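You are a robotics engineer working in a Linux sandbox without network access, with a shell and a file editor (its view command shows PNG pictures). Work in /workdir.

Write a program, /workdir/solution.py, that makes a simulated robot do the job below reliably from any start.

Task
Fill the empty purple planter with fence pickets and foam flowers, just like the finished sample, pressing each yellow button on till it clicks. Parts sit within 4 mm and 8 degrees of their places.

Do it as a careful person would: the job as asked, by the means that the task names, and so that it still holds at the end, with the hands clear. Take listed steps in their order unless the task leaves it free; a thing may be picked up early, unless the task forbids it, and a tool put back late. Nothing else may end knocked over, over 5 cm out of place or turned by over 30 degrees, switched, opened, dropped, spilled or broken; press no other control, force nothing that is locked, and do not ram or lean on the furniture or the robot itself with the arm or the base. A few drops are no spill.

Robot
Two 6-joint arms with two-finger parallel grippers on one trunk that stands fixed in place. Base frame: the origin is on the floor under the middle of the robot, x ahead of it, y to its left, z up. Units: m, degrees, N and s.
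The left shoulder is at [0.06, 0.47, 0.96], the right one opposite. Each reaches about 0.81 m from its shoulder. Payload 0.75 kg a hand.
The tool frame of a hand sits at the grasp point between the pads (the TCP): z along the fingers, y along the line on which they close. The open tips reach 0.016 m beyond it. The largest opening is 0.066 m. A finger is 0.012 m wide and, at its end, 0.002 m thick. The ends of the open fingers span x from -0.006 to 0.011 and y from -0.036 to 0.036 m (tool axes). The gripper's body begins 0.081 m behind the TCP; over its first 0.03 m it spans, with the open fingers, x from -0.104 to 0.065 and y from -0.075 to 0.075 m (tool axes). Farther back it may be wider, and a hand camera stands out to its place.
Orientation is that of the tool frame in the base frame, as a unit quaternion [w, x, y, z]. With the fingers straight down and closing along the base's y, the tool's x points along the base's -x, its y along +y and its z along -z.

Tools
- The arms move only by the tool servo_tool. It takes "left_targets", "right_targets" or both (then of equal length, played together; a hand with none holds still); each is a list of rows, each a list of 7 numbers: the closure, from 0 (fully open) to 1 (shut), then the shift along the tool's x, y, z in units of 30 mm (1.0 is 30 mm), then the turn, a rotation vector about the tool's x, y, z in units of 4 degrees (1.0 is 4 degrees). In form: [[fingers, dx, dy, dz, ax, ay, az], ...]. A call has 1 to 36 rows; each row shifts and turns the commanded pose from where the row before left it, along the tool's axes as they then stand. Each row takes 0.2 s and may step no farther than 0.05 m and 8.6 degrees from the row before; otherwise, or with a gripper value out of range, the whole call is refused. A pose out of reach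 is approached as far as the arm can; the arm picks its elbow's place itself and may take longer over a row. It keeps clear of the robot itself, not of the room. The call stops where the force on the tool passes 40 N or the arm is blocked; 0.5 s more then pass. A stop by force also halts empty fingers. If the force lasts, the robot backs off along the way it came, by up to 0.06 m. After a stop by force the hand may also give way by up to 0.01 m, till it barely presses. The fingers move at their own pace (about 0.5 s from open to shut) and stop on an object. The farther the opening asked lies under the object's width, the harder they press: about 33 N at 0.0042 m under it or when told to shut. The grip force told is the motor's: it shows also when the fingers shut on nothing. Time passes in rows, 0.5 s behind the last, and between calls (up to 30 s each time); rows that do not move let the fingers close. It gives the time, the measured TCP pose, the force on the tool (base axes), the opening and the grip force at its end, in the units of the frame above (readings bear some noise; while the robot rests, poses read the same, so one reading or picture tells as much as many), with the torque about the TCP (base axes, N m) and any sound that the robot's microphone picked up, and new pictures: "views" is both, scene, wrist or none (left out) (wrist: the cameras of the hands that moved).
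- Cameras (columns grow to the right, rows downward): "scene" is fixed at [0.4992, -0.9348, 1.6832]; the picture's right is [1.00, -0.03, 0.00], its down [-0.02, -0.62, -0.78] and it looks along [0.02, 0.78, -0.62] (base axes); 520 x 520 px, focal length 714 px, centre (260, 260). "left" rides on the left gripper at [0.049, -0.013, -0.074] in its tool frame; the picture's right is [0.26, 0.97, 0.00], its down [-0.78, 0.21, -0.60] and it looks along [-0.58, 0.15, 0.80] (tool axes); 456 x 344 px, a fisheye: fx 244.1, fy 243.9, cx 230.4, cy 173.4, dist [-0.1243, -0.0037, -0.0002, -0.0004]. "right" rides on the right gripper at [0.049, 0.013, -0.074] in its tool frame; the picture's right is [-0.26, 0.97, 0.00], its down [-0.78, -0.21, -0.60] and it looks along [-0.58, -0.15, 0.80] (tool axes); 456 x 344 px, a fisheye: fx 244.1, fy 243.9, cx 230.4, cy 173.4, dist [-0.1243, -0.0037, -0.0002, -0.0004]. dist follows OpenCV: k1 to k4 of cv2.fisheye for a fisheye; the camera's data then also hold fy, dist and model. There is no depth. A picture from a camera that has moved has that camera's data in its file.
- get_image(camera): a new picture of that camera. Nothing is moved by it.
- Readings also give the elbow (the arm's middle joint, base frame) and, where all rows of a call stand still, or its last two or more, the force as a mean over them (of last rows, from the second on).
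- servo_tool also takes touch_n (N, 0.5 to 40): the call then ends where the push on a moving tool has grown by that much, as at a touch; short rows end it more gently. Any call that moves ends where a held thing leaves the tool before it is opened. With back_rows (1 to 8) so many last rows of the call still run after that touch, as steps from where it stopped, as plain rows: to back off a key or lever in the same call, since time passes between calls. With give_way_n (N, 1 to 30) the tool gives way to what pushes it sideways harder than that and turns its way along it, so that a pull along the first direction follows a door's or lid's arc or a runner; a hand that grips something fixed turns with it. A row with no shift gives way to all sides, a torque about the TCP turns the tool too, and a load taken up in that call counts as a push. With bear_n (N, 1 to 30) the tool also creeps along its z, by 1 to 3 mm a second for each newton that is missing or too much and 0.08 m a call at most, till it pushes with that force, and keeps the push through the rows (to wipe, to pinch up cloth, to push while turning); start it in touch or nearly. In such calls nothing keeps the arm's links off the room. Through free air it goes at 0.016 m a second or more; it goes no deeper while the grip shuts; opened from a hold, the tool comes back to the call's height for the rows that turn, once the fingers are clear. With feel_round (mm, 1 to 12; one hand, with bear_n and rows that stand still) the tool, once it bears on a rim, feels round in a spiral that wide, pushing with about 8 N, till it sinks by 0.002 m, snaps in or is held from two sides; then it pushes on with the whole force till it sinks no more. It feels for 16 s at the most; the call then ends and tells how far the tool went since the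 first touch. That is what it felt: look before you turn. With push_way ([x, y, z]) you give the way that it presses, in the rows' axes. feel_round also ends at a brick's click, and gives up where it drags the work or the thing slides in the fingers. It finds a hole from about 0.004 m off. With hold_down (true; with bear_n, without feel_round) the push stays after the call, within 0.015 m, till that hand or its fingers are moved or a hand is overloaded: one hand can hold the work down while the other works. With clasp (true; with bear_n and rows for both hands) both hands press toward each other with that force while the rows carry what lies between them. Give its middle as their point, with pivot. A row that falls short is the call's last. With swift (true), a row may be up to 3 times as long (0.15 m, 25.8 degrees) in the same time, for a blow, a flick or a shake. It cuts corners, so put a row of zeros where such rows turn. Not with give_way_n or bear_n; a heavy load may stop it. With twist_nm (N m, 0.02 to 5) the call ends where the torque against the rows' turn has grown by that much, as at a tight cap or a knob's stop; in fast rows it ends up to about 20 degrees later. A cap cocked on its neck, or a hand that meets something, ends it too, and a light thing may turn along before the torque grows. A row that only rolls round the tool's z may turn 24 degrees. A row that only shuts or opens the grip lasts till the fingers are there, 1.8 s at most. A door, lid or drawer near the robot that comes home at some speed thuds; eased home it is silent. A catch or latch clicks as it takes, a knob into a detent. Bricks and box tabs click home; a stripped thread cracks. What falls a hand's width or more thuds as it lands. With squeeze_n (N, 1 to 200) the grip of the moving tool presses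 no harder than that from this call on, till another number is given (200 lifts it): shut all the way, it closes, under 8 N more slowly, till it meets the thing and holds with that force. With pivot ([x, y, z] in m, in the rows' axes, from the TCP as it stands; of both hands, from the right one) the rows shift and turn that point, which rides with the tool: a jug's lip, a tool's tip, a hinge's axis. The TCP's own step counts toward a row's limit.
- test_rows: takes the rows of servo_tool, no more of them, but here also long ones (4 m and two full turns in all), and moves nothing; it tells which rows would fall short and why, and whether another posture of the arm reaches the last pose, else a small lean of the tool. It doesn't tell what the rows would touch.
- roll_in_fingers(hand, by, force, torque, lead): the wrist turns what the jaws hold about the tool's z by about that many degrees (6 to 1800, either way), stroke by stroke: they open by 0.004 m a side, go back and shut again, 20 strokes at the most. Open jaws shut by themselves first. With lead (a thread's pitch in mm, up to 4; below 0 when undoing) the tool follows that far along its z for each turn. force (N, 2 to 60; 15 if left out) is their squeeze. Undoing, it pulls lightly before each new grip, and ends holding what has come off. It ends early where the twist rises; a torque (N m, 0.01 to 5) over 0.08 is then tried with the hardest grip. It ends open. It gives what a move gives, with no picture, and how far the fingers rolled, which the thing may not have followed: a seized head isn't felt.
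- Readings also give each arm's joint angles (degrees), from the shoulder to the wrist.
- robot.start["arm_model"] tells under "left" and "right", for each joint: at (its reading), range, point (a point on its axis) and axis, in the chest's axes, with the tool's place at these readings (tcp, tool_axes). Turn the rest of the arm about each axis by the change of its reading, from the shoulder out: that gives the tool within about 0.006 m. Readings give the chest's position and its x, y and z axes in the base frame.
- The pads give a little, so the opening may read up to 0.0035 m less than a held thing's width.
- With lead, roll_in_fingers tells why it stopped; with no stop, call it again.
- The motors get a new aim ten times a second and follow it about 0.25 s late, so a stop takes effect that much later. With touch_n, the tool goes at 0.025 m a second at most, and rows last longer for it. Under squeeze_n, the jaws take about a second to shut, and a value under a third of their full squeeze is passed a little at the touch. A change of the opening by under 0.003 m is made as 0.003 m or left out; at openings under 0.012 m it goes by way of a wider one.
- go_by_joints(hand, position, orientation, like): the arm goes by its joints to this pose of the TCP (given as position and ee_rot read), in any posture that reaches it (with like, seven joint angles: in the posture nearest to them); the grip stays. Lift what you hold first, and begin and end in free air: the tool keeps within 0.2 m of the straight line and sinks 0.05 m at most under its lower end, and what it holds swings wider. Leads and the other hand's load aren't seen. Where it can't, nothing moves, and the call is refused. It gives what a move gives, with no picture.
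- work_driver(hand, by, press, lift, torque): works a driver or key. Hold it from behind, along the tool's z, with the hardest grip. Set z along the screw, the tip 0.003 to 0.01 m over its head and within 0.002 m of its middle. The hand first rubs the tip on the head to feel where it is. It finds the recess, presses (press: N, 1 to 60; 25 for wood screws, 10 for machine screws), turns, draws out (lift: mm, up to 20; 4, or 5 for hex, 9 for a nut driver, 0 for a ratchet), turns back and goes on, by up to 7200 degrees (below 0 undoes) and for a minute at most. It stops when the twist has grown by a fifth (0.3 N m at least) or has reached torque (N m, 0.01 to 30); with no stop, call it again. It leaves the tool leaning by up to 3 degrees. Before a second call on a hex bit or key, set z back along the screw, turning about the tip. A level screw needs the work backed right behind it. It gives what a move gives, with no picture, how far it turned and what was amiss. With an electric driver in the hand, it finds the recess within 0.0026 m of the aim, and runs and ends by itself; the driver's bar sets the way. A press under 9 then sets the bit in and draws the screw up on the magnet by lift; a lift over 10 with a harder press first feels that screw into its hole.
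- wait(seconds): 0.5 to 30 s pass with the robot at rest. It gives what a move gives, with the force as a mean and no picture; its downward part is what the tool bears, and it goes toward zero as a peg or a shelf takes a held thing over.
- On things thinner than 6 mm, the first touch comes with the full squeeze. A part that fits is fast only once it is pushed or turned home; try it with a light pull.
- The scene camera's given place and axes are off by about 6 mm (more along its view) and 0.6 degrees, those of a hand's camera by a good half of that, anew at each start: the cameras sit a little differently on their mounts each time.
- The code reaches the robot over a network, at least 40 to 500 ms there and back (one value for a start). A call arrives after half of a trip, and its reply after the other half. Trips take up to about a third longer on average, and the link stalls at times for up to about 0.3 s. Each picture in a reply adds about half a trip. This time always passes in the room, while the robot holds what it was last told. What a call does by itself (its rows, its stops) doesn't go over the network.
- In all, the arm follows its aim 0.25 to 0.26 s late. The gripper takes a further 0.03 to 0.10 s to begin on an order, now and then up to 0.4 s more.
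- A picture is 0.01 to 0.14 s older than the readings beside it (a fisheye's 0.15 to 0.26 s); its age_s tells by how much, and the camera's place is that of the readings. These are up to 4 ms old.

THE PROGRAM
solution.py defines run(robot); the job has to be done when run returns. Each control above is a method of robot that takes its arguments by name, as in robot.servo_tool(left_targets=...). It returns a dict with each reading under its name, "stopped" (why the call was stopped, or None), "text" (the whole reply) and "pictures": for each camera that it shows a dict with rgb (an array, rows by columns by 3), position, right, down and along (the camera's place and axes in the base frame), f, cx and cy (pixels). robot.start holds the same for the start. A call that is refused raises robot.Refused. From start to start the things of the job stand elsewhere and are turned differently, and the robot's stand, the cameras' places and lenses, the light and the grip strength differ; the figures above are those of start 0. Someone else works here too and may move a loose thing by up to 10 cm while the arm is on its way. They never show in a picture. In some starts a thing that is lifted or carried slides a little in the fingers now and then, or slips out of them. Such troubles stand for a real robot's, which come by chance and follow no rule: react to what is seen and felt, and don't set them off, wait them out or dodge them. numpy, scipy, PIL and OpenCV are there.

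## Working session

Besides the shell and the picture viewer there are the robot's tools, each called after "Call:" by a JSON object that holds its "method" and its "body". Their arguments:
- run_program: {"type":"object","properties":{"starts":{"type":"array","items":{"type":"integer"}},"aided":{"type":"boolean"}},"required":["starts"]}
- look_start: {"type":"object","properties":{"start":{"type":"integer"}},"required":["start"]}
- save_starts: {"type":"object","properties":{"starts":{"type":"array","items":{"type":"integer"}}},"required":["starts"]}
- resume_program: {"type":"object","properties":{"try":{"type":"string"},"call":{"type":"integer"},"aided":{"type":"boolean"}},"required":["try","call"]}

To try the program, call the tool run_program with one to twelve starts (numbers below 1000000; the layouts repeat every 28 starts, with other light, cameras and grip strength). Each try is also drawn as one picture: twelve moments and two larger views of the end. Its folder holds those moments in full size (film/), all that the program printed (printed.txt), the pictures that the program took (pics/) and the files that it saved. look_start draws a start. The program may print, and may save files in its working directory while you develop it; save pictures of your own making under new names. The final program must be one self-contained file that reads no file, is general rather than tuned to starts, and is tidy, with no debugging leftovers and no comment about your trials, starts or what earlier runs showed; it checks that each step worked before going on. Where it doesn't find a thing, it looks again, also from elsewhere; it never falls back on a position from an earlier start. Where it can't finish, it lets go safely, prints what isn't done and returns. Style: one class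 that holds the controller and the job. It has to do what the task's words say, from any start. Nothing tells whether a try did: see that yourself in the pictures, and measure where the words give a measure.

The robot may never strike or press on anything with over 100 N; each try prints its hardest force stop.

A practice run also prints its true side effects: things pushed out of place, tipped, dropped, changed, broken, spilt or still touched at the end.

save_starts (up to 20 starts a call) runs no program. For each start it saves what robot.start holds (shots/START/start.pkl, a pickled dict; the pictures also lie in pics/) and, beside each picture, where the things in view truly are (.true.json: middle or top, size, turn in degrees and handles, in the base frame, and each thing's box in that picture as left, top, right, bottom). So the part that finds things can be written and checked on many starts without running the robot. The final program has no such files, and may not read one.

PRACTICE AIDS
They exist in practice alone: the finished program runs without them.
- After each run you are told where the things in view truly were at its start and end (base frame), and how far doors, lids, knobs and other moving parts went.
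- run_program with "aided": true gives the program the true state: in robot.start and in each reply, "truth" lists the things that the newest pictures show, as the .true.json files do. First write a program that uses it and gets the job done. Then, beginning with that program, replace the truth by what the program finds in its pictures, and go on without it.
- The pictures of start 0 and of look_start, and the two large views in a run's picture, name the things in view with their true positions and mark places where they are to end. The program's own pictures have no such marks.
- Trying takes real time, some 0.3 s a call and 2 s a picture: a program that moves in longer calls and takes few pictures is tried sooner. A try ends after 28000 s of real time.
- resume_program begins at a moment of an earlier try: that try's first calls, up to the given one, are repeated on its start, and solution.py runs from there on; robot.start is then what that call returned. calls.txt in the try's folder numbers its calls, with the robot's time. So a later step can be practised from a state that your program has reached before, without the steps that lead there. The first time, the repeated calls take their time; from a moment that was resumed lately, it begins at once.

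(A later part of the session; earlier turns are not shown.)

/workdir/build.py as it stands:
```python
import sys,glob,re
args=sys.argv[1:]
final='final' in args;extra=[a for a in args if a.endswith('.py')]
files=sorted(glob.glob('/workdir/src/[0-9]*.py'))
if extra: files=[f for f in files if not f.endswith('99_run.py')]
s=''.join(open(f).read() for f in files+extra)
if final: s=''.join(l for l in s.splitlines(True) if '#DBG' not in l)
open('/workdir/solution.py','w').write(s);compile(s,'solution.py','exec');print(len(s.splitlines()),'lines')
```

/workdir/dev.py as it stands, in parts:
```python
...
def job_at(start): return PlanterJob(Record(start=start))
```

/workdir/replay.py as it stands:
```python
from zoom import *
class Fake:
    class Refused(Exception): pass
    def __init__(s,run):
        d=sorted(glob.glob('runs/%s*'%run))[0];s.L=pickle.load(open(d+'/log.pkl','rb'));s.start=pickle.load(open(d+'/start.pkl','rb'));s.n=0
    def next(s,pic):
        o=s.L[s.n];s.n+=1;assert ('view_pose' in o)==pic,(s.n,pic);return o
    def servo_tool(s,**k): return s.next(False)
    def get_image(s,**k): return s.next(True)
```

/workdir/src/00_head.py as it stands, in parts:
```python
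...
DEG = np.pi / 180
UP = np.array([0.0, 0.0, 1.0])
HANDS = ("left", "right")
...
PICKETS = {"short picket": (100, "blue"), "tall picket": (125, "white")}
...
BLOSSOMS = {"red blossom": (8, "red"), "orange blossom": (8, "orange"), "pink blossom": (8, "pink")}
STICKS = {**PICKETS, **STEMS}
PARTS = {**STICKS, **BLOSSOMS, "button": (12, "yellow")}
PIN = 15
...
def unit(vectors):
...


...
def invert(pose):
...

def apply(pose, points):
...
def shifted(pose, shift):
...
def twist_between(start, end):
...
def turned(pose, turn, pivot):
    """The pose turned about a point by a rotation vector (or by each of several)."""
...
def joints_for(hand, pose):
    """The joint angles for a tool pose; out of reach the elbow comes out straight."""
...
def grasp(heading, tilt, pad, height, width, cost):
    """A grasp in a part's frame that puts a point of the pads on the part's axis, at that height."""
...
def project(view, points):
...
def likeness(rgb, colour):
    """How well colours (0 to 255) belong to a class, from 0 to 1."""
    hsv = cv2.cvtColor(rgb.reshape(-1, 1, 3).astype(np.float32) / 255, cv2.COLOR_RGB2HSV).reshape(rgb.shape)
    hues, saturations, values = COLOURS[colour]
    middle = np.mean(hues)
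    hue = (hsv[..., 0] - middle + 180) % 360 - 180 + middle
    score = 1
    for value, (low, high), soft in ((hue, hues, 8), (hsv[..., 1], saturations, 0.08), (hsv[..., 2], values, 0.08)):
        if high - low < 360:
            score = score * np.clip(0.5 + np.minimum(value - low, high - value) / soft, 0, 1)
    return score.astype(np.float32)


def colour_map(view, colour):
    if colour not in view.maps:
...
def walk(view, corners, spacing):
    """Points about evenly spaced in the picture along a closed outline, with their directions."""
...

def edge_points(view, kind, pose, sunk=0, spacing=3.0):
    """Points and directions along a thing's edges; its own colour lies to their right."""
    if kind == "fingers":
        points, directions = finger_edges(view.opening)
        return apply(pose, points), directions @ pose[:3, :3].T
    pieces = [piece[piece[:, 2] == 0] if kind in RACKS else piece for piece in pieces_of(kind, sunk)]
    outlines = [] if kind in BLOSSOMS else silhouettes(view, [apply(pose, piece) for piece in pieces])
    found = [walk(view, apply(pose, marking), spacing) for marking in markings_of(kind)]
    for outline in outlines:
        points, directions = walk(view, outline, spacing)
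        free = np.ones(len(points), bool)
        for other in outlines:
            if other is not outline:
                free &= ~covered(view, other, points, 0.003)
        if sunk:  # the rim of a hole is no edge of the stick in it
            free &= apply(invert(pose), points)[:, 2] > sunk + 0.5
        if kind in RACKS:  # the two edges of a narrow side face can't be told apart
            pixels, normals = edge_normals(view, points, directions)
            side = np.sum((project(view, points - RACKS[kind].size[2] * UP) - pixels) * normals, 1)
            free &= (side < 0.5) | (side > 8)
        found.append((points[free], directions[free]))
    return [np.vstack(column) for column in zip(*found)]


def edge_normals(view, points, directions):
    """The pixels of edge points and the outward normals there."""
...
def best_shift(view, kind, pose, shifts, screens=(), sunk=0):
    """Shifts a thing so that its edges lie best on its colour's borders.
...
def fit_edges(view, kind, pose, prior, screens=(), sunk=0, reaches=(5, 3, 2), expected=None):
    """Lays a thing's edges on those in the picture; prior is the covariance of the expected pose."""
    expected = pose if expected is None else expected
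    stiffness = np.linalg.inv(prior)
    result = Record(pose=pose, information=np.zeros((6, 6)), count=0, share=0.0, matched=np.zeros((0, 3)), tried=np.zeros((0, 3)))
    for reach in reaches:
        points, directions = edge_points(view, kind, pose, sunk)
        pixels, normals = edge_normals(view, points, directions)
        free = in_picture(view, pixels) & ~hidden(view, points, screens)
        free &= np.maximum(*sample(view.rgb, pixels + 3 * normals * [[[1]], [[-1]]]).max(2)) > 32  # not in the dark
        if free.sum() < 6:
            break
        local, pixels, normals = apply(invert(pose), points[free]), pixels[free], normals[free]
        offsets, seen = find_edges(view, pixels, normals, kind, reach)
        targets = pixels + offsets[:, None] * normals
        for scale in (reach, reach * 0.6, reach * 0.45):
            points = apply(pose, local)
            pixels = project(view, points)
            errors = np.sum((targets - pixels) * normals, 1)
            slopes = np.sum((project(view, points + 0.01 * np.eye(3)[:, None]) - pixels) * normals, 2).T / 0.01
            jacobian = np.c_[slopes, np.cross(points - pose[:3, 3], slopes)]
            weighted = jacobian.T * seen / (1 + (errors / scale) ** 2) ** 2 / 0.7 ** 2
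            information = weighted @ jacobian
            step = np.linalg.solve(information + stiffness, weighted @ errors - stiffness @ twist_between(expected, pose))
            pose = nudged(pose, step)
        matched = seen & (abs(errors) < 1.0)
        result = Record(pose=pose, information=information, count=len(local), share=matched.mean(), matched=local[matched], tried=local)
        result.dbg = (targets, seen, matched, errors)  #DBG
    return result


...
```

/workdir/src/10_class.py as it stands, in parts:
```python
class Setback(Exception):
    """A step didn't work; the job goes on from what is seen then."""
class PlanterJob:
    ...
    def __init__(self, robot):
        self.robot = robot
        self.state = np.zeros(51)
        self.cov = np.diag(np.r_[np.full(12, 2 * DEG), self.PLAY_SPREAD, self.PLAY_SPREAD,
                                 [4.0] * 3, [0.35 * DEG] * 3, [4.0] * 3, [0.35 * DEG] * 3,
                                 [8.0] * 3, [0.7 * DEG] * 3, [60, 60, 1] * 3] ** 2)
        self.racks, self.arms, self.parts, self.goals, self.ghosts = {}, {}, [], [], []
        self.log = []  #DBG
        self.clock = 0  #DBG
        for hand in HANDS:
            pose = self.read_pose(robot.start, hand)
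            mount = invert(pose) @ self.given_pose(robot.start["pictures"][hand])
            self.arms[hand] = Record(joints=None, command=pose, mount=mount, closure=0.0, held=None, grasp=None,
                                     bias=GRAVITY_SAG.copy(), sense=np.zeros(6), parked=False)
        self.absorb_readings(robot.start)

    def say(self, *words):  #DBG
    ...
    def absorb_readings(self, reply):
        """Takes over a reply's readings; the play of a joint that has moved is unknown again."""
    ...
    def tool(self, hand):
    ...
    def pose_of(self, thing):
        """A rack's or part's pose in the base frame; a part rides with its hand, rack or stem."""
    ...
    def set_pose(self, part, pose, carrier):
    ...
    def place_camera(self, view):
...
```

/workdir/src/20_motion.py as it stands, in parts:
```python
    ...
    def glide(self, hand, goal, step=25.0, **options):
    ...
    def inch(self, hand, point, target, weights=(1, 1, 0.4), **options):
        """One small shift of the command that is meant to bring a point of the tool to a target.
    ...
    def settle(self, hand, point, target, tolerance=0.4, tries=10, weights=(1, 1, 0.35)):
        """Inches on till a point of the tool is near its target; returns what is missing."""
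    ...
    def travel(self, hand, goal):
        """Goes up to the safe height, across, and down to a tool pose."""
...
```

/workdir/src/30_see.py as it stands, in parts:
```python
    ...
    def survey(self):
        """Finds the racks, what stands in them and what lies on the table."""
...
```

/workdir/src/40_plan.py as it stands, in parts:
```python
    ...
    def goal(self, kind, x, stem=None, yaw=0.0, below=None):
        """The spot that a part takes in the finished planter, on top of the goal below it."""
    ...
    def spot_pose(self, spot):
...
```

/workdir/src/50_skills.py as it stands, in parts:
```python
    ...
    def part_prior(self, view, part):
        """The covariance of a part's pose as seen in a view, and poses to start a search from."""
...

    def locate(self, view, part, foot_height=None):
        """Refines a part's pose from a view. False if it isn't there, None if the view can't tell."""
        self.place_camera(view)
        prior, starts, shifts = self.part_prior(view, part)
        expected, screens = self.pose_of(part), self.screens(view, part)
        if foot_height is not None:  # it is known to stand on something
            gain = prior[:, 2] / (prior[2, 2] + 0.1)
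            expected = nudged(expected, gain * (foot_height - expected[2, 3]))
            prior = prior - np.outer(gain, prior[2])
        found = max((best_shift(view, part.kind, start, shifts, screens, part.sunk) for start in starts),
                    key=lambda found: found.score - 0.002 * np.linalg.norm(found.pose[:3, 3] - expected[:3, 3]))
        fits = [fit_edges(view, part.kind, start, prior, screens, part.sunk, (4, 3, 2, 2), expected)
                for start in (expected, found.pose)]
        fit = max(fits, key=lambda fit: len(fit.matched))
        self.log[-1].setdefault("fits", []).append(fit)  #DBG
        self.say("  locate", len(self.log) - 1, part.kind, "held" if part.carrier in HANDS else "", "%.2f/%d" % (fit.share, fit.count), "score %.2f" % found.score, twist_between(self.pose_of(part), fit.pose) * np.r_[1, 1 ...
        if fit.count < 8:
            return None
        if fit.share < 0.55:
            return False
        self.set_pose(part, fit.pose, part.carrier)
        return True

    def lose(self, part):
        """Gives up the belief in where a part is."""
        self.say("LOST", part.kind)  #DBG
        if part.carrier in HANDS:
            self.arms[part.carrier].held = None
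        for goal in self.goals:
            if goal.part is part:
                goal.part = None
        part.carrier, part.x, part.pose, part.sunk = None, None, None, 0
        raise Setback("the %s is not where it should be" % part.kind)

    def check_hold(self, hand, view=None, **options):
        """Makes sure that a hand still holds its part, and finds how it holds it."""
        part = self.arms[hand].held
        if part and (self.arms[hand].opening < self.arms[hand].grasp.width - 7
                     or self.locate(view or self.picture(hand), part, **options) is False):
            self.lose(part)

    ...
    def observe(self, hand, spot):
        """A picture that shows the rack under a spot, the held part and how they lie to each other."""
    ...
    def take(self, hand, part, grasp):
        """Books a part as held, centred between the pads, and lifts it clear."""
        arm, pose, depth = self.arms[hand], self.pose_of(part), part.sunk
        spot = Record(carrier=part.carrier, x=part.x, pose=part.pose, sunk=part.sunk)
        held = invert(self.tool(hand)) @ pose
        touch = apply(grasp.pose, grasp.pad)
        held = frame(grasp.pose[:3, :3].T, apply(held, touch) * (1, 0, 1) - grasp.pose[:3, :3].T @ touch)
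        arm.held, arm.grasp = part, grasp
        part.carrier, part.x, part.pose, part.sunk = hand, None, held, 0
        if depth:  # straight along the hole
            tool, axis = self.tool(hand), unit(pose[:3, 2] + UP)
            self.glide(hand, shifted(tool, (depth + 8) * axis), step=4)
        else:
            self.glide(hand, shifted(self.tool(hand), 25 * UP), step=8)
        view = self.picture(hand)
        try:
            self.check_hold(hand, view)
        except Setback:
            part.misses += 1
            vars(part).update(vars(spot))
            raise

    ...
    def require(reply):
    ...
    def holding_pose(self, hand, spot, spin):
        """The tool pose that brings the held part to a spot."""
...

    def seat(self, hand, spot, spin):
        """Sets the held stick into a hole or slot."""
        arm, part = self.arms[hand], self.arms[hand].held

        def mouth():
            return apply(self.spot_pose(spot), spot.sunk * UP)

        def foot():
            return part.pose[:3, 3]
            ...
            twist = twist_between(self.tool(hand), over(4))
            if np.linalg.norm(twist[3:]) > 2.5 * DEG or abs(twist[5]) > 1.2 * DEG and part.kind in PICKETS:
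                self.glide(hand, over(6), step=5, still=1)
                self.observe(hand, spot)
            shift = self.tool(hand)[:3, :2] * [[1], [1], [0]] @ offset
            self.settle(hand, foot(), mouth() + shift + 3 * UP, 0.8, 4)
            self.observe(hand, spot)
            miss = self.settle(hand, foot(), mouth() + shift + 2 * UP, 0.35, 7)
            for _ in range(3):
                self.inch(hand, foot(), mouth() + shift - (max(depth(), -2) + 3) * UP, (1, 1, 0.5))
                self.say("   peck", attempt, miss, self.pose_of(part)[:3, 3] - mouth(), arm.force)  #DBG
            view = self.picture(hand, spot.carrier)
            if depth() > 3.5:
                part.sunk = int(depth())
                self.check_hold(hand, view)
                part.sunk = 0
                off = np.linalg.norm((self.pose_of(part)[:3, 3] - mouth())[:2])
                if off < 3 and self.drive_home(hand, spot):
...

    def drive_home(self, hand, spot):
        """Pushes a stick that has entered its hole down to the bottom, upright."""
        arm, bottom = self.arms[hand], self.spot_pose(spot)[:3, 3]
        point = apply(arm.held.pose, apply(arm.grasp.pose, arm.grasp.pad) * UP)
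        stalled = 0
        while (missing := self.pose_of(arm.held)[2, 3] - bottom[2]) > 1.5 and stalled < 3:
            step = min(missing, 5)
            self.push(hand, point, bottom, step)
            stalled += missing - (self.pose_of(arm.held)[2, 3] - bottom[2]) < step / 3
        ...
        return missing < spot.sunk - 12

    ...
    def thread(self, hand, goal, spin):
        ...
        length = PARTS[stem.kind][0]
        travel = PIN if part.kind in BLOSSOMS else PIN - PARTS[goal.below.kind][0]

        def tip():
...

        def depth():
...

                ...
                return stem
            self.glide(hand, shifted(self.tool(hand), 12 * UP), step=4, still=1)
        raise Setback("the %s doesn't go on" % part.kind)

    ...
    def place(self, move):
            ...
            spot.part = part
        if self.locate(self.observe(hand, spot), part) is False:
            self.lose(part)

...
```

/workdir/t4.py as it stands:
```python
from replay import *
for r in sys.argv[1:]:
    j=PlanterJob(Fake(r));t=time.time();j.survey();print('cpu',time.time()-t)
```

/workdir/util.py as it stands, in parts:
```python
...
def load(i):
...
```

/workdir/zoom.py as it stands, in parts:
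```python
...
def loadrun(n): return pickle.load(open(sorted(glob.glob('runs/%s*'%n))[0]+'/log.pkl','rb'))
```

```bash
cd /workdir
grep -v " track \|^.. table\|refind" runs/015_start4/dbg.txt | cut -c1-200 | sed -n 1,75p; cat runs/015_start4/printed.txt | tail -5
```

```text
7 discover planter
10 discover planter right 0.99/235 (387,84,797,-97)
37 discover holder right 0.69/128 (456,-135,781,-83) right 0.67/145 (458,-136,781,-83) scene 0.73/79 (217,368,784,-94)
37 discover sample left 0.60/122 (442,395,798,-96) left 0.48/204 (444,397,793,-96) scene 0.61/201 (445,399,798,-96)
64 sticks sample tp-67:-7 tp-22:30 tp22:41 tp67:-4 sp-67:15 sp-22:-28 sp22:-30 sp67:62 ms-55:-7 ms0:-14 ms55:-17 ss-55:-8 ss0:-10 ss55:-12 ts-55:-11 ts0:-16 ts55:-23
64 flower -55 medium stem pink blossom 76.66 0.0 -35
64 flower 0 tall stem orange blossom 116.2 0.0 -41
64 flower 55 short stem red blossom 90.75 0.0 -22
64 sticks holder tp-67:79 tp-22:48 tp22:24 tp67:45 sp-67:-33 sp-22:68 sp22:55 sp67:-23 ms-55:17 ms0:61 ms55:24 ss-55:46 ss0:18 ss55:12 ts-55:7 ts0:32 ts55:65
64 PLAN tpi-22:L31/4=15 spi-67:L48/4=21 tpi+22:R25/4=13 spi+67:R10/4=13 mst-55:R36/4=13 pbl-55:L0/42=10 bbu-55:L0/17=10 sst+55:R10/4=10 rbl+55:L36/42=14 bbu+55:R10/17=10 tst+0:R25/4=11 obl+0:L0/42=12 
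81   locate 30 tall picket  0.98/44 score 0.76 [-0.74 -0.39 -0.16 -0.68  0.72  0.15]
84   locate 32 tall picket  0.98/57 score 0.77 [ 0.14 -0.01 -0.08 -0.7  -0.14  0.11]
88   locate 36 tall picket  0.90/101 score 0.67 [ 0.01  0.14 -0.02  0.48  0.07  0.19]
92   at grasp [-0.06  0.19  0.34]
94   opening 3.0
96   locate 44 tall picket held 0.99/79 score 0.79 [-0.05 -0.77 -0.19 -0.05 -0.09 -0.13]
96   spin 0 2.07
101   locate 46 tall picket held 0.92/86 score 0.62 [ 0.28 -0.01 -0.18  0.03 -0.19  0.23]
101   spin 0 2.07
105   locate 48 tall picket held 0.69/85 score 0.48 [-0.24 -0.38 -0.08 -0.3   0.15 -0.39]
107   locate 50 tall picket held 0.73/86 score 0.41 [-0.23  0.4  -0.14 -0.02  0.22  0.78]
111   locate 55 tall picket held 0.68/85 score 0.39 [-0.03 -0.14  0.02 -0.03 -0.01 -0.48]
113    peck 0 [0.04 0.17 0.61] [ 1.63 -0.51  2.4 ] [ 3.9 -1.6  6.1]
114    peck 0 [0.04 0.17 0.61] [ 0.22  0.09 -1.18] [ 6.1 -3.1  6.8]
115    peck 0 [0.04 0.17 0.61] [ 0.82 -0.63 -1.17] [ 3.7 -0.9  9.1]
115   locate 60 tall picket held 0.70/87 score 0.39 [-1.04  2.03  1.19  1.23  0.6  -0.4 ]
115    contact [-0.57  1.63 -0.04]
116   locate 62 tall picket held 0.67/85 score 0.39 [ 1.58 -3.99  0.21 -1.86 -0.91 -0.24]
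118   locate 64 tall picket held 0.66/87 score 0.39 [-0.13  1.55 -0.18  0.81  0.11  0.68]
125    peck 1 [-0.52 -0.04  0.05] [ 0.81 -1.01  0.9 ] [11.7 -7.   1.5]
126    peck 1 [-0.52 -0.04  0.05] [ 0.09 -2.09 -0.41] [12.6 -7.9  1.9]
127    peck 1 [-0.52 -0.04  0.05] [-0.39 -2.73 -1.96] [11.1 -9.2  4.5]
127   locate 75 tall picket held 0.70/87 score 0.37 [ 0.2   0.2   1.74  0.15 -0.17 -0.25]
127    contact [-0.56 -2.74 -0.08]
128   locate 77 tall picket held 0.67/88 score 0.43 [-0.09  2.4  -0.15  1.36  0.07  0.27]
130   locate 80 tall picket held 0.64/88 score 0.41 [-0.24 -0.46  0.04 -0.22  0.13 -0.13]
132    peck 2 [0.03 0.08 0.53] [-0.43 -0.46 -0.46] [11.6 -6.   0.4]
133    peck 2 [0.03 0.08 0.53] [-0.19 -0.69 -3.07] [10.2 -7.   2.5]
133    peck 2 [0.03 0.08 0.53] [ 0.07 -0.67 -3.34] [-3.1  0.9  3.6]
133   locate 84 tall picket held 0.67/81 score 0.37 [ 0.22 -9.44  3.14 -4.76 -0.38 -1.76]
133    contact [  0.13 -10.16  -0.1 ]
135   locate 86 tall picket held 0.67/88 score 0.44 [-0.29  9.42 -1.69  5.33  0.4   1.75]
137   locate 88 tall picket held 0.70/88 score 0.43 [-0.27  0.31 -0.13  0.12  0.18  0.21]
141   locate 93 tall picket held 0.75/88 score 0.40 [ 0.01 -0.02 -0.15 -0.06  0.    0.32]
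148    peck 3 [-0.12 -0.28  0.87] [-0.53 -0.19  2.31] [-13.5   9.3   0.6]
149    peck 3 [-0.12 -0.28  0.87] [-0.09  0.1  -0.44] [-14.1   8.8   0.5]
150    peck 3 [-0.12 -0.28  0.87] [ 0.5   0.32 -2.98] [-12.7   7.6   2.7]
150   locate 104 tall picket held 0.73/90 score 0.35 [-0.93  1.86  2.6   0.97  0.65 -0.24]
150    contact [-0.26  2.   -0.1 ]
152   locate 106 tall picket held 0.82/90 score 0.38 [ 0.41 -0.63 -0.21 -0.29 -0.3   0.37]
155   locate 111 tall picket held 0.70/92 score 0.48 [ 1.49  4.75 -0.47  2.74 -0.94  0.25]
163    peck 4 [ 0.62 -1.82  2.76] [ 1.76 -2.57  4.5 ] [ 9.  -6.3 16.4]
164    peck 4 [ 0.62 -1.82  2.76] [ 1.31 -3.83  4.46] [10.4 -6.  20. ]
164    peck 4 [ 0.62 -1.82  2.76] [ 1.09 -5.04  4.32] [10.9 -6.8 22.4]
164   locate 122 tall picket held 0.72/88 score 0.45 [ 0.67 -6.64 -4.35 -3.68 -0.29 -1.09]
164    contact [  1.65 -11.93   0.21]
166   locate 124 tall picket held 0.67/90 score 0.49 [-0.28  3.67 -0.62  1.84  0.21  0.41]
168   locate 126 tall picket held 0.80/90 score 0.44 [-0.37 -0.05 -0.07 -0.05  0.2  -0.21]
169   locate 128 tall picket held 0.71/89 score 0.42 [ 0.03 -0.48 -0.17 -0.32 -0.04 -0.  ]
171    peck 5 [0.16 0.12 0.29] [ 1.77 -1.15 -0.05] [ 3.6 -1.7  5.9]
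171    peck 5 [0.16 0.12 0.29] [ 0.5  -1.35 -2.88] [ 4.5 -3.2  6.9]
172    peck 5 [0.16 0.12 0.29] [ 0.72 -1.78 -3.66] [ 0.5 -1.2  7.4]
172   locate 132 tall picket held 0.71/82 score 0.45 [-1.02  8.96 -0.22  4.78  0.62  0.17]
172    contact [-0.46  7.2  -3.86]
174   locate 134 tall picket held 0.69/89 score 0.45 [ 1.28 -9.07 -0.46 -4.79 -0.74  0.02]
176   locate 137 tall picket held 0.70/89 score 0.40 [-0.19 -0.54 -0.2  -0.41  0.07 -0.22]
184    peck 6 [ 0.27 -0.16 -0.09] [-0.03 -0.25 -0.58] [ 8.8 -6.3  2. ]
184    peck 6 [ 0.27 -0.16 -0.09] [ 0.18 -1.02 -2.59] [ 8.  -4.6  4.1]
185    peck 6 [ 0.27 -0.16 -0.09] [ 0.2  -1.09 -2.69] [-7.4  4.   2.5]
185   locate 148 tall picket held 0.74/87 score 0.39 [-0.34 -2.02  2.54 -1.09  0.16 -0.41]
185    contact [-0.35 -3.22 -0.11]
187   locate 150 tall picket held 0.74/87 score 0.44 [ 0.15 -0.06  0.02  0.07 -0.13 -0.16]
189   locate 152 tall picket held 0.71/87 score 0.42 [ 0.08 -0.03 -0.02 -0.01 -0.02  0.41]
190   locate 154 tall picket held 0.70/87 score 0.40 [-0.07  0.13  0.06  0.16  0.05 -0.07]
197    peck 7 [ 0.89 -1.1   1.43] [ 1.24 -0.9   3.48] [ 1.3 -2.5  7.8]
```

```bash
cd /workdir && python3 show.py 015_start4 0 300 i=50,55,60,62,84,132 c=3 o=2 s=3 crop=140,0,300,170
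```

```text
6
```

View /workdir/v/a.png

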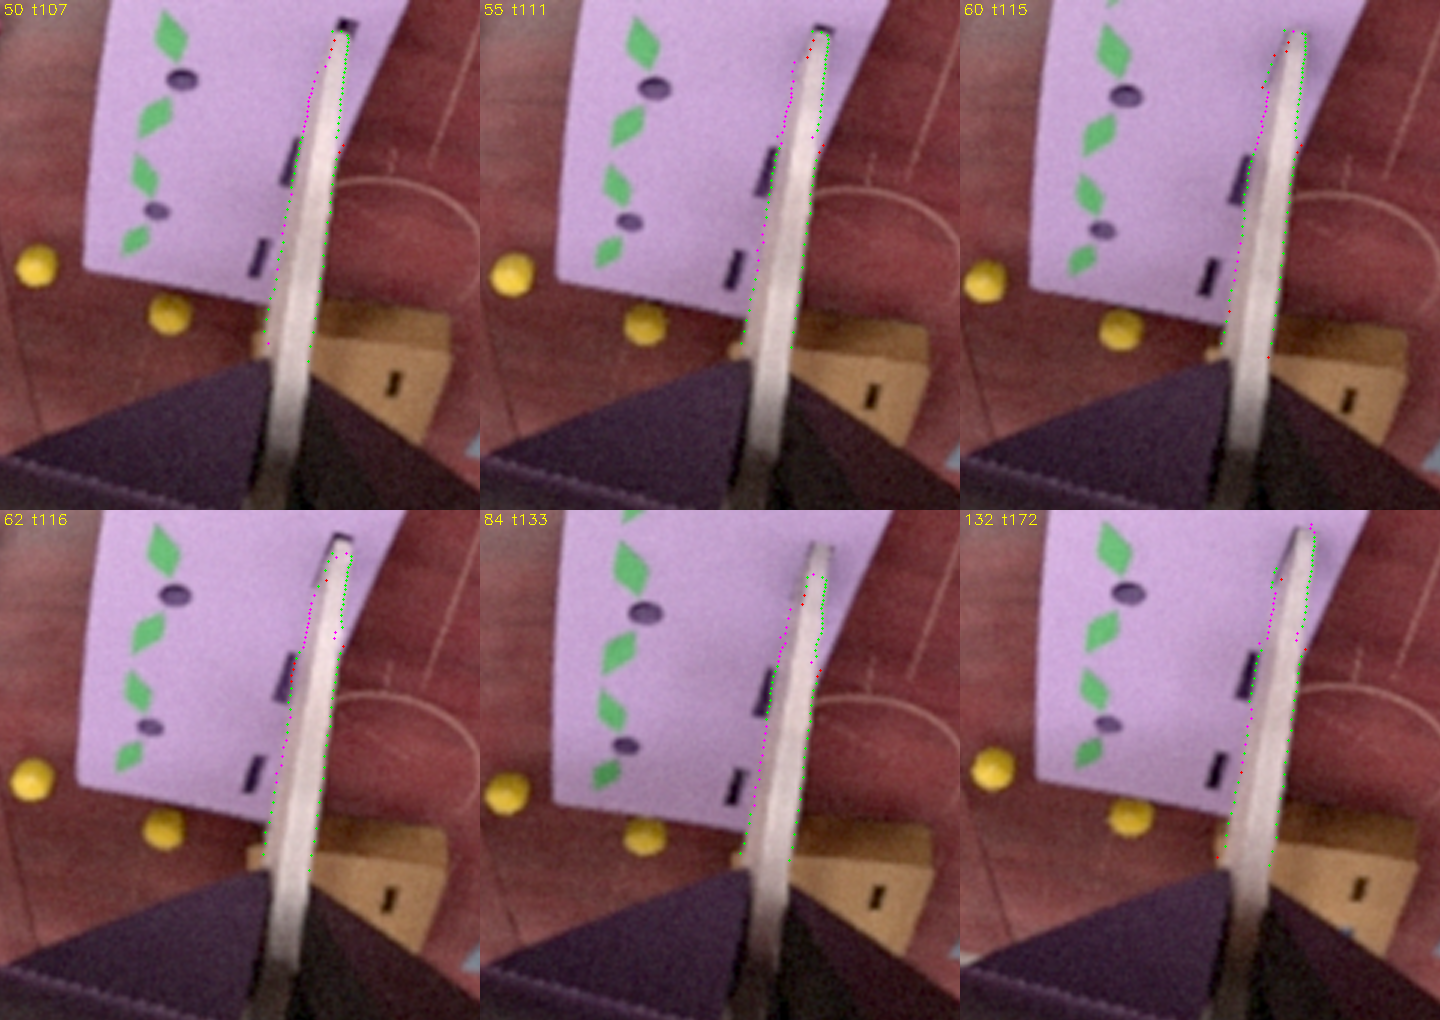

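```bash
cd /workdir && cat > an13.py <<'EOF'
from zoom import *
L=loadrun(sys.argv[1]);a,b=int(sys.argv[2]),int(sys.argv[3])
j=job_at(pickle.load(open(sorted(glob.glob('runs/%s*'%sys.argv[1]))[0]+'/start.pkl','rb')))
prev=None
for n,o in enumerate(L):
    if 'view_pose' in o: continue
    j.absorb_readings(o);h=o['hand'];q=j.arms[h].joints.copy();c=joints_for(h,o['command'])
    if prev and prev[0]==h and a<=n<=b:
        f=lambda v:' '.join('%5.2f'%x for x in v/DEG)
        print(n,'dc',f(c-prev[2]),'| dq',f(q-prev[1]),'| lead',f(c-q),'|',np.round(o['command'][:3,3]-prev[3],1))
    prev=(h,q,c,o['command'][:3,3])
print(q/DEG)
EOF
python3 an13.py 015_start4 51 104
```

```text
51 dc  0.34  0.91 -1.01  0.02  0.27  0.21 | dq  0.28  0.90 -0.02  0.01 -0.01  0.31 | lead  0.05  0.44 -0.63  0.07 -0.01 -0.43 | [ 4.9 -0.2 -2.3]
52 dc -0.23  0.08 -0.60  0.24  0.28 -0.59 | dq  0.00  0.13 -0.78  0.01  0.20 -0.31 | lead -0.18  0.39 -0.45  0.30  0.07 -0.72 | [ 0.2 -2.3  2.2]
53 dc -0.11 -0.67  1.04 -0.15 -0.35  0.18 | dq -0.09 -0.03  0.01  0.02  0.02  0.01 | lead -0.20 -0.25  0.57  0.14 -0.30 -0.54 | [-3.5  1.4  0.3]
54 dc -0.02 -0.17  0.18 -0.00 -0.02 -0.01 | dq -0.10  0.04  0.17 -0.02 -0.03 -0.01 | lead -0.12 -0.46  0.58  0.15 -0.29 -0.55 | [-0.7  0.3  0.5]
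56 dc  0.40  0.34  0.03 -0.19 -0.07  0.62 | dq  0.11 -0.01  0.04  0.01  0.01  0.29 | lead  0.16 -0.11  0.56 -0.05 -0.37 -0.21 | [ 2.3  2.2 -2.8]
57 dc -0.22  0.27  0.31 -0.24 -0.58  0.25 | dq  0.01 -0.01  0.12 -0.12 -0.45  0.20 | lead -0.06  0.17  0.75 -0.17 -0.50 -0.15 | [-1.  -1.4 -3.6]
58 dc -0.06  0.04  0.66 -0.31 -0.58  0.49 | dq -0.00  0.03  0.73 -0.41 -0.62  0.60 | lead -0.12  0.18  0.69 -0.07 -0.46 -0.27 | [-1.4  0.4 -3.4]
59 dc  0.13  0.32  0.11 -0.21 -0.26  0.44 | dq  0.05  0.01  0.06 -0.28 -0.19  0.21 | lead -0.05  0.48  0.74  0.00 -0.53 -0.04 | [ 0.9  0.6 -3. ]
61 dc  0.00 -3.00 -1.60  0.63  1.58 -1.33 | dq -0.03 -0.64 -0.29  0.42  0.78 -0.89 | lead -0.01 -1.87 -0.57  0.22  0.27 -0.47 | [ 3.1 -2.8 33.9]
63 dc  0.43 -0.05  1.72 -0.79 -1.05  1.67 | dq  0.31 -0.04  0.69 -0.51 -0.39  1.38 | lead  0.11 -1.88  0.46 -0.06 -0.39 -0.19 | [-1.1  4.8 -7.9]
65 dc -0.32  0.25  0.50 -0.32 -0.77  0.32 | dq -0.00 -0.06  0.38 -0.30 -0.72  0.32 | lead -0.21 -1.56  0.58 -0.08 -0.44 -0.19 | [-1.7 -1.8 -4.4]
66 dc -0.22 -0.08  0.39 -0.12 -0.36  0.05 | dq -0.23 -0.04  0.52 -0.13 -0.47  0.19 | lead -0.20 -1.61  0.45 -0.08 -0.33 -0.32 | [-1.8 -0.8 -1.2]
67 dc -0.02 -0.12 -0.06  0.09  0.13 -0.16 | dq -0.09 -0.05  0.08 -0.01 -0.04 -0.01 | lead -0.13 -1.68  0.31  0.02 -0.16 -0.47 | [-0.2 -0.   1.2]
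68 dc  0.44  0.50  0.06 -0.31 -0.17  0.83 | dq  0.28  0.01  0.01 -0.17  0.02  0.62 | lead  0.03 -1.19  0.36 -0.13 -0.34 -0.26 | [ 2.7  2.3 -4.1]
69 dc -0.20 -0.41 -0.03  0.23  0.22 -0.52 | dq  0.01 -0.03  0.06 -0.02 -0.03 -0.12 | lead -0.18 -1.57  0.28  0.12 -0.09 -0.66 | [-1.6 -0.8  3.3]
70 dc -0.24  0.20 -0.78  0.30  0.31 -0.68 | dq -0.25 -0.03  0.00  0.18  0.02 -0.68 | lead -0.18 -1.34 -0.50  0.24  0.20 -0.66 | [ 0.7 -2.7  2.2]
71 dc -0.00  0.11 -0.24  0.06  0.10 -0.10 | dq  0.01 -0.01 -0.18  0.02  0.11 -0.11 | lead -0.18 -1.22 -0.56  0.28  0.19 -0.65 | [ 0.6 -0.4  0.3]
72 dc  0.00  0.16  1.59 -0.84 -1.34  1.40 | dq -0.01 -0.02  0.39 -0.41 -0.70  0.91 | lead -0.18 -1.04  0.63 -0.15 -0.45 -0.15 | [-2.6  1.7 -8.7]
73 dc  0.00  0.08  0.61 -0.35 -0.53  0.57 | dq -0.04 -0.06  0.52 -0.60 -0.58  0.59 | lead -0.14 -0.89  0.72  0.10 -0.39 -0.18 | [-1.   0.7 -3.5]
74 dc  0.50  0.27  0.61 -0.50 -0.37  1.17 | dq  0.11  0.00  0.50 -0.81 -0.39  1.22 | lead  0.26 -0.63  0.83  0.41 -0.37 -0.22 | [ 1.4  3.7 -4.9]
76 dc  0.00 -1.86 -1.74  0.29  1.41 -1.13 | dq  0.21 -0.57 -0.59  0.62  1.09 -1.10 | lead  0.04 -1.92 -0.31  0.08 -0.05 -0.26 | [ 3.4 -3.9 25.3]
78 dc -0.18  0.25  1.56 -0.91 -1.47  1.35 | dq  0.00 -0.03  0.51 -0.58 -0.88  1.00 | lead -0.14 -1.64  0.74 -0.25 -0.64  0.09 | [-3.1  0.4 -9.3]
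79 dc -0.13 -0.02  0.51 -0.25 -0.44  0.31 | dq -0.10 -0.05  0.68 -0.30 -0.65  0.31 | lead -0.17 -1.61  0.57 -0.20 -0.43  0.10 | [-1.5 -0.1 -2.2]
81 dc  0.01  0.47  0.88 -0.75 -0.99  1.18 | dq -0.04 -0.02  0.81 -0.73 -0.90  1.26 | lead -0.12 -1.12  0.64 -0.22 -0.52  0.01 | [-0.8  0.6 -7.6]
82 dc  0.47  0.61  0.76 -0.83 -0.72  1.62 | dq  0.14 -0.01  0.79 -1.01 -0.78  1.61 | lead  0.20 -0.51  0.61 -0.04 -0.46  0.03 | [ 1.4  3.3 -8.1]
83 dc  0.04  0.74 -0.54 -0.12 -0.12  0.21 | dq  0.02 -0.00  0.08 -0.08 -0.13  0.11 | lead  0.22  0.23 -0.01 -0.08 -0.45  0.13 | [ 2.5 -1.3 -3.1]
85 dc -0.00 -2.74 -0.83  0.80  1.37 -1.42 | dq  0.24 -0.68 -0.28  0.59  0.72 -1.00 | lead -0.02 -1.83 -0.56  0.13  0.20 -0.29 | [ 0.5 -1.  26.9]
87 dc  0.45  4.04 -3.63  1.54  3.76 -3.68 | dq  0.36  1.66 -3.58  1.59  3.62 -3.51 | lead  0.07  0.55 -0.61  0.07  0.34 -0.47 | [  4.   -0.6 -17.7]
89 dc -0.33  0.50 -0.20 -0.12 -0.42 -0.03 | dq -0.10  0.57 -0.32  0.01  0.07 -0.09 | lead -0.16  0.49 -0.50 -0.07 -0.15 -0.41 | [-0.2 -3.  -2.9]
90 dc -0.08 -0.30  0.02  0.13  0.16 -0.29 | dq -0.15  0.04 -0.07 -0.00 -0.05 -0.21 | lead -0.09  0.15 -0.40  0.07  0.05 -0.49 | [-0.9 -0.2  2.2]
91 dc  0.31 -0.07  0.04 -0.01  0.20  0.24 | dq -0.04  0.00 -0.01  0.02 -0.02 -0.08 | lead  0.26  0.08 -0.34  0.05  0.27 -0.16 | [1.1 2.2 0.3]
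92 dc  0.11 -0.15  0.02  0.06  0.16 -0.02 | dq  0.27  0.01 -0.05 -0.02  0.06  0.00 | lead  0.10 -0.08 -0.28  0.12  0.37 -0.18 | [0.2 0.9 1.1]
94 dc -0.31  0.10  0.74 -0.39 -0.81  0.43 | dq  0.00  0.00  0.00  0.06 -0.07  0.28 | lead -0.21  0.01  0.46 -0.33 -0.37 -0.03 | [-2.6 -1.2 -4.3]
95 dc -0.21 -0.37  0.15  0.12  0.04 -0.35 | dq -0.00  0.00  0.01 -0.06  0.00 -0.07 | lead -0.41 -0.36  0.60 -0.15 -0.33 -0.31 | [-1.8 -0.7  2.2]
96 dc -0.15 -0.33  0.12  0.12  0.08 -0.30 | dq -0.05 -0.00  0.01  0.02 -0.00 -0.21 | lead -0.51 -0.69  0.71 -0.05 -0.25 -0.40 | [-1.4 -0.4  2. ]
97 dc -0.11 -0.22  0.09  0.07  0.03 -0.19 | dq -0.10 -0.08  0.09  0.08 -0.02 -0.10 | lead -0.52 -0.83  0.72 -0.06 -0.20 -0.49 | [-1.  -0.3  1.3]
98 dc -0.04 -0.08  0.05  0.02 -0.00 -0.06 | dq -0.03 -0.00  0.01 -0.01  0.01 -0.00 | lead -0.53 -0.91  0.76 -0.04 -0.21 -0.55 | [-0.4 -0.1  0.4]
99 dc -0.02 -0.03  0.05 -0.01 -0.03 -0.00 | dq -0.03 -0.01  0.04 -0.00 -0.06 -0.00 | lead -0.52 -0.93  0.76 -0.04 -0.17 -0.55 | [-0.2 -0.  -0. ]
100 dc  0.01  0.10  0.05 -0.07 -0.11  0.13 | dq -0.04 -0.02  0.05 -0.00 -0.03 -0.00 | lead -0.47 -0.81  0.76 -0.11 -0.24 -0.42 | [ 0.1  0.  -1. ]
101 dc  0.21  1.36 -1.28 -0.05  0.06  0.25 | dq -0.09  0.11 -0.07  0.03  0.00 -0.08 | lead -0.17  0.45 -0.45 -0.20 -0.18 -0.10 | [ 5.7 -1.8 -4.6]
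102 dc  0.48  0.44 -0.05 -0.22 -0.01  0.72 | dq  0.06  0.40 -0.13 -0.04 -0.01  0.27 | lead  0.25  0.49 -0.37 -0.37 -0.18  0.35 | [ 2.9  2.6 -3.2]
103 dc  0.12  0.38 -0.01 -0.19 -0.20  0.40 | dq  0.12  0.41 -0.15 -0.16  0.03  0.33 | lead  0.25  0.45 -0.23 -0.40 -0.41  0.42 | [ 1.2  0.4 -2.9]
[-15.3  -12.72 100.73   0.81  91.33   0.72]
```

```bash
cd /workdir && python3 - <<'EOF'
p='src/00_head.py';s=open(p).read()
s=s.replace('''    return score.astype(np.float32)


def colour_map''','''    return (score * (1 - likeness(rgb, "lavender")) if colour == "white" else score).astype(np.float32)


def colour_map''')
s=s.replace('''    for outline in outlines:
        points, directions = walk(view, outline, spacing)
        free = np.ones(len(points), bool)
''','''    for outline in outlines:
        points, directions = walk(view, outline, spacing / 3)
        free = np.arange(len(points)) % 3 == 0
        if kind in STICKS and not sunk:  # the short end of the foot tells much
            free |= at_foot(view, pose, points, directions)
''')
s=s.replace('''def edge_points(view''','''def at_foot(view, pose, points, directions):
    """Which points of a stick's outline lie across the end of its foot."""
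    pixels, normals = edge_normals(view, points, directions)
    outward = unit(project(view, points - pose[:3, 2]) - pixels)
    return (apply(invert(pose), points)[:, 2] < 0.1) & (np.sum(outward * normals, 1) > 0.7)


def edge_points(view''')
s=s.replace("count=0, share=0.0, matched=np.zeros((0, 3)), tried=np.zeros((0, 3)))","count=0, share=0.0, foot=0.0)")
s=s.replace('''        local, pixels, normals = apply(invert(pose), points[free]), pixels[free], normals[free]
''','''        local, pixels, normals = apply(invert(pose), points[free]), pixels[free], normals[free]
        foot = at_foot(view, pose, points[free], directions[free])
''')
s=s.replace('''share=matched.mean(), matched=local[matched], tried=local)''','''share=matched.mean(),
                        foot=matched[foot].sum() / max(foot.sum(), 3))''')
open(p,'w').write(s)

p='src/50_skills.py';s=open(p).read()
i=s.index('    def locate');k=s.index('    def lose')
s=s[:i]+'''    def locate(self, view, part):
        """Refines a part's pose from a view. False if it isn't there, None if the view can't tell."""
        self.place_camera(view)
        prior, starts, shifts = self.part_prior(view, part)
        expected, screens = self.pose_of(part), self.screens(view, part)
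        fits = [fit_edges(view, part.kind, expected, prior, screens, part.sunk, (4, 3, 2, 2))]
        if part.carrier in HANDS and self.arms[part.carrier].sighted:  # most likely it hasn't moved in the fingers
            fits.insert(0, fit_edges(view, part.kind, expected, prior / 150, screens, part.sunk, (2, 2)))
        found = max((best_shift(view, part.kind, start, shifts, screens, part.sunk) for start in starts),
                    key=lambda found: found.score - 0.002 * np.linalg.norm(found.pose[:3, 3] - expected[:3, 3]))
        fits.append(fit_edges(view, part.kind, found.pose, prior, screens, part.sunk, (4, 3, 2, 2), expected))
        most = max(fit.count for fit in fits)
        merits = [fit.share * fit.count / (most + 1) + 0.3 * fit.foot for fit in fits]
        fit = next(fit for fit, merit in zip(fits, merits) if merit > max(merits) - 0.1)
        self.log[-1].setdefault("fits", []).append(fit)  #DBG
        self.say("  locate", len(self.log) - 1, part.kind, "held" if part.carrier in HANDS else "", *["%s%.2f/%d/%.1f" % ("*" * (f is fit), f.share, f.count, f.foot) for f in fits], twist_between(self.pose_of(part), fit.pose) * np.r_[1, 1, 1, [1 / DEG] * 3])  #DBG
        if fit.count < 8:
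            return None
        if fit.share < 0.5:
            return False
        self.set_pose(part, fit.pose, part.carrier)
        if part.carrier in HANDS:
            self.arms[part.carrier].sighted = True
        return True

'''+s[k:]
s=s.replace("view=None, **options):","view=None):").replace("part, **options) is False","part) is False")
s=s.replace("arm.held, arm.grasp = part, grasp","arm.held, arm.grasp, arm.sighted = part, grasp, False")
i=s.index('    def seat');k=s.index('    def drive_home')
s=s[:i]+'''    def probe(self, hand, point, line, floor):
        """Steps a point of the tool down an upright line. True at the floor's height, False if it stalls before."""
        owed = 0.0
        for _ in range(14):
            height = apply(self.tool(hand), point)[2]
            if height < floor or owed > 4:
                break
            self.require(self.inch(hand, point, np.array([*line[:2], height - 2.5]), (1, 1, 0.6)))
            gained = height - apply(self.tool(hand), point)[2]
            owed = max(2.5 - gained, 0) + owed * (gained < 1.2)
            self.say("   probe", apply(self.tool(hand), point) - line, self.arms[hand].force)  #DBG
        return apply(self.tool(hand), point)[2] < floor

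    def rest_on(self, view, part, height):
        """Corrects a held stick's pose along the line of sight, given that its foot touches at that height."""
        pose = self.pose_of(part)
        ray = pose[:3, 3] - view.pose[:3, 3]
        shift, pad = ray * (height - pose[2, 3]) / ray[2], apply(view.tool, self.arms[part.carrier].grasp.pad)
        lever = pose[:3, 3] - pad
        pose = turned(pose, np.cross(lever, shift) / (lever @ lever), pad)
        self.set_pose(part, shifted(pose, unit(lever) * (unit(lever) @ shift)), part.carrier)

    def seat(self, hand, spot, spin):
        """Sets the held stick into a hole or slot, feeling for it where sight isn't enough."""
        arm, part = self.arms[hand], self.arms[hand].held

        def mouth():
            return apply(self.spot_pose(spot), spot.sunk * UP)

        def over(height):
            return shifted(self.holding_pose(hand, spot, spin), (spot.sunk + height) * UP)

        self.travel(hand, over(22))
        self.observe(hand, spot)
        for attempt in range(30):
            twist = twist_between(self.tool(hand), over(0))
            if attempt == 0 or np.linalg.norm(twist[3:]) > 2.5 * DEG or part.kind in PICKETS and abs(twist[5]) > 1.2 * DEG:
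                self.require(self.glide(hand, over(9), step=5, still=1))
                self.observe(hand, spot)
            offset = np.array([np.cos(2.4 * attempt), np.sin(2.4 * attempt), 0]) * 0.3 * np.sqrt(max(attempt - 3, 0))
            if attempt:
                self.settle(hand, part.pose[:3, 3], mouth() + offset + 2.5 * UP, 0.8, 4)
                self.observe(hand, spot)
            miss = self.settle(hand, part.pose[:3, 3], mouth() + offset + (1.5 if attempt else 6) * UP, 0.4, 7)
            self.say("  attempt", attempt, miss)  #DBG
            entered = self.probe(hand, part.pose[:3, 3], mouth() + offset, mouth()[2] - 7)
            part.sunk = 7 * int(entered)
            view = self.observe(hand, spot)
            part.sunk = 0
            off = self.pose_of(part)[:3, 3] - mouth()
            if entered and np.linalg.norm(off[:2]) < 3.5 and self.drive_home(hand, spot):
                return
            if not entered:
                self.rest_on(view, part, mouth()[2])
            self.say("   contact", off, self.pose_of(part)[:3, 3] - mouth())  #DBG
            depth = mouth()[2] - self.pose_of(part)[2, 3]
            self.glide(hand, shifted(self.tool(hand), (depth + 3) * UP), step=4, still=1)
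        raise Setback("the %s doesn't go in" % part.kind)

'''+s[k:]
i=s.index('            for _ in range(3):\n                self.inch(hand, part.pose');k=s.index('            self.glide(hand, shifted(self.tool(hand), 12 * UP)')
s=s[:i]+'''            self.say("  attempt", attempt, miss)  #DBG
            self.probe(hand, part.pose[:3, 3], tip() + shift, tip()[2] - 4)
            self.observe(hand, goal)
            if depth() > 2.5:
                return stem
'''+s[k:]
s=s.replace('''        travel = PIN if part.kind in BLOSSOMS else PIN - PARTS[goal.below.kind][0]
''','')
open(p,'w').write(s)
p='src/10_class.py';s=open(p).read()
s=s.replace("held=None, grasp=None,","held=None, grasp=None, sighted=False,")
open(p,'w').write(s)
EOF
python3 build.py; grep -v " track \|^.. table\|refind" runs/015_start1/dbg.txt | cut -c1-150 | sed -n 9,36p
```

```text
1779 lines
77 sticks holder sp-67:-34 sp-22:71 sp22:62 sp67:-25 tp-67:81 tp-22:30 tp22:13 tp67:73 ts-55:12 ts0:31 ts55:82 ss-55:59 ss0:19 ss55:21 ms-55:24 ms0:64
77 PLAN spi-67:R10/4=13 tpi-22:R10/20=10 spi+67:R0/20=10 tpi+22:R10/20=12 mst-55:R18/4=11 sst+55:R0/4=11 rbl+55:L10/42=10 bbu+55:L0/17=10 pbl-55:L31/4
88   locate 29 short picket  0.88/24 score 0.80 [-0.37  0.1  -0.06  0.3   0.38 -0.1 ]
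91   locate 31 short picket  0.65/34 score 0.62 [-0.09 -0.09 -0.06 -0.4   0.1  -0.46]
96   locate 34 short picket  0.56/62 score 0.51 [-0.35  0.18 -0.08  0.15  0.2  -1.01]
100   at grasp [ 0.14 -0.39  0.14]
102   opening 2.9
104   locate 40 short picket held 0.54/37 score 0.43 [ 2.92  9.69  0.48  6.04 -2.15 -0.34]
104 LOST short picket
104 SETBACK the short picket is not where it should be
104 PLAN tpi-22:R10/20=10 spi+67:R0/20=11 spi-67:R10/4=14 tpi+22:R10/20=12 sst+55:R0/4=11 rbl+55:L10/42=10 bbu+55:L0/17=10 mst-55:R18/4=11 pbl-55:L31/
114   locate 43 tall picket  1.00/41 score 1.00 [ 0.03  0.24 -0.09 -0.28 -0.22  0.63]
117   locate 45 tall picket  1.00/48 score 1.00 [ 0.04 -0.2  -0.11 -0.12 -0.01  0.68]
122   locate 48 tall picket  0.95/84 score 0.94 [-0.29  0.21 -0.52  0.06  0.49  1.11]
124   at grasp [-0.15 -0.2  -0.1 ]
126   opening 18.9
128   locate 52 tall picket held 0.96/89 score 0.93 [-0.08  0.2   0.37 -0.01 -0.18  1.  ]
128   spin 1 0.1
135   locate 54 tall picket held 0.94/86 score 0.40 [ 0.08 -1.08 -2.94 -0.6  -0.    1.38]
135   spin 1 0.1
139   locate 56 tall picket held 0.92/88 score 0.29 [ 0.03 -0.27 -0.7  -0.61  0.25  1.66]
142   locate 58 tall picket held 0.85/88 score 0.29 [ 0.43  0.76 -0.05  0.36 -0.19 -0.6 ]
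148   locate 63 tall picket held 0.89/87 score 0.26 [ 0.11  0.03 -0.69 -0.22  0.03 -1.15]
151    peck 0 [0.14 0.29 0.31] [0.71 0.66 0.  ] [10.2 17.3  1.5]
153    peck 0 [0.14 0.29 0.31] [ 0.63  0.45 -1.39] [10.4 19.4  3. ]
154    peck 0 [0.14 0.29 0.31] [ 0.77  0.81 -1.4 ] [11.2 17.7  4.8]
154   locate 68 tall picket held 0.91/87 score 0.31 [-0.34 -0.87  1.11  0.07 -0.14  1.57]
154    contact [ 0.19 -0.43 -0.44]
```

Call:
{"method": "run_program", "body": {"starts": [4], "aided": true}}

```text
start 4: the program ran to its end; ended at 698 s after 528 calls; force stops 0; side effects: fb blossom is still touched; picture: runs/016_start4/film.png
truly, at the start (base frame, m): doll planter middle [0.386, 0.08, 0.778], turned -95.0 degrees; short fence picket middle [0.481, -0.157, 0.816], turned -83.0 degrees; tall fence picket middle [0.485, -0.202, 0.828], turned -83.0 degrees; tall fence picket middle [0.469, -0.068, 0.828], turned -83.0 degrees; short fence picket middle [0.475, -0.113, 0.816], turned -83.0 degrees; medium flower stem middle [0.439, -0.14, 0.81], turned -83.0 degrees; foam blossom middle [0.281, 0.08, 0.764], turned 162.0 degrees; tall flower stem middle [0.446, -0.194, 0.823], turned -83.0 degrees; foam blossom middle [0.438, 0.245, 0.764], turned 155.0 degrees; short flower stem middle [0.433, -0.085, 0.799], turned -83.0 degrees; foam blossom middle [0.239, 0.204, 0.764], turned 71.0 degrees; flower button middle [0.311, -0.043, 0.766], turned -44.0 degrees; flower button middle [0.499, 0.181, 0.766], turned 103.0 degrees; flower button middle [0.371, -0.066, 0.766], turned 89.0 degrees; stick holder middle [0.461, -0.137, 0.771], turned -83.0 degrees; sample planter middle [0.437, 0.4, 0.829], turned -97.0 degrees
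truly, at the end (base frame, m): doll planter middle [0.386, 0.08, 0.778], turned -95.0 degrees; short fence picket middle [0.472, -0.154, 0.816], turned -82.0 degrees; tall fence picket middle [0.327, -0.002, 0.762], turned -156.0 degrees; tall fence picket middle [0.41, 0.101, 0.834], turned -95.0 degrees; short fence picket middle [0.415, 0.146, 0.822], turned -96.0 degrees; medium flower stem middle [0.379, 0.137, 0.819], turned -20.0 degrees; foam blossom middle [0.325, 0.541, 1.069], turned -135.0 degrees; tall flower stem middle [0.441, -0.192, 0.823], turned -82.0 degrees; foam blossom middle [0.438, 0.245, 0.764], turned 155.0 degrees; short flower stem middle [0.426, -0.082, 0.799], turned -82.0 degrees; foam blossom middle [0.239, 0.204, 0.764], turned 71.0 degrees; flower button middle [0.311, -0.043, 0.766], turned -44.0 degrees; flower button middle [0.499, 0.181, 0.766], turned 103.0 degrees; flower button middle [0.371, -0.066, 0.766], turned 89.0 degrees; sample planter middle [0.437, 0.4, 0.829], turned -97.0 degrees; foam strip middle [0.583, 0.52, 0.761], turned -95.0 degrees
truly, parts that move: glue gun trigger slides from 0 (shut) to 10 (open) mm: -0 at the start, -0 to -0 on the way, -0 at the end; punch lever turns from 0 (shut) to 20 (open) degrees: -0 at the start, -0 to -0 on the way, -0 at the end; punch ram slides from 0 (shut) to 22 (open) mm: 22 at the start, 22 to 22 on the way, 22 at the end; punch catch drawer slides from 0 (shut) to 62 (open) mm: 0 at the start, 0 to 0 on the way, 0 at the end; glue gun switch slides from 0 (shut) to 9 (open) mm: 0 at the start, 0 to 0 on the way, 0 at the end; right desk drawer slides from 0 (shut) to 320 (open) mm: 0 at the start, 0 to 0 on the way, 0 at the end
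```

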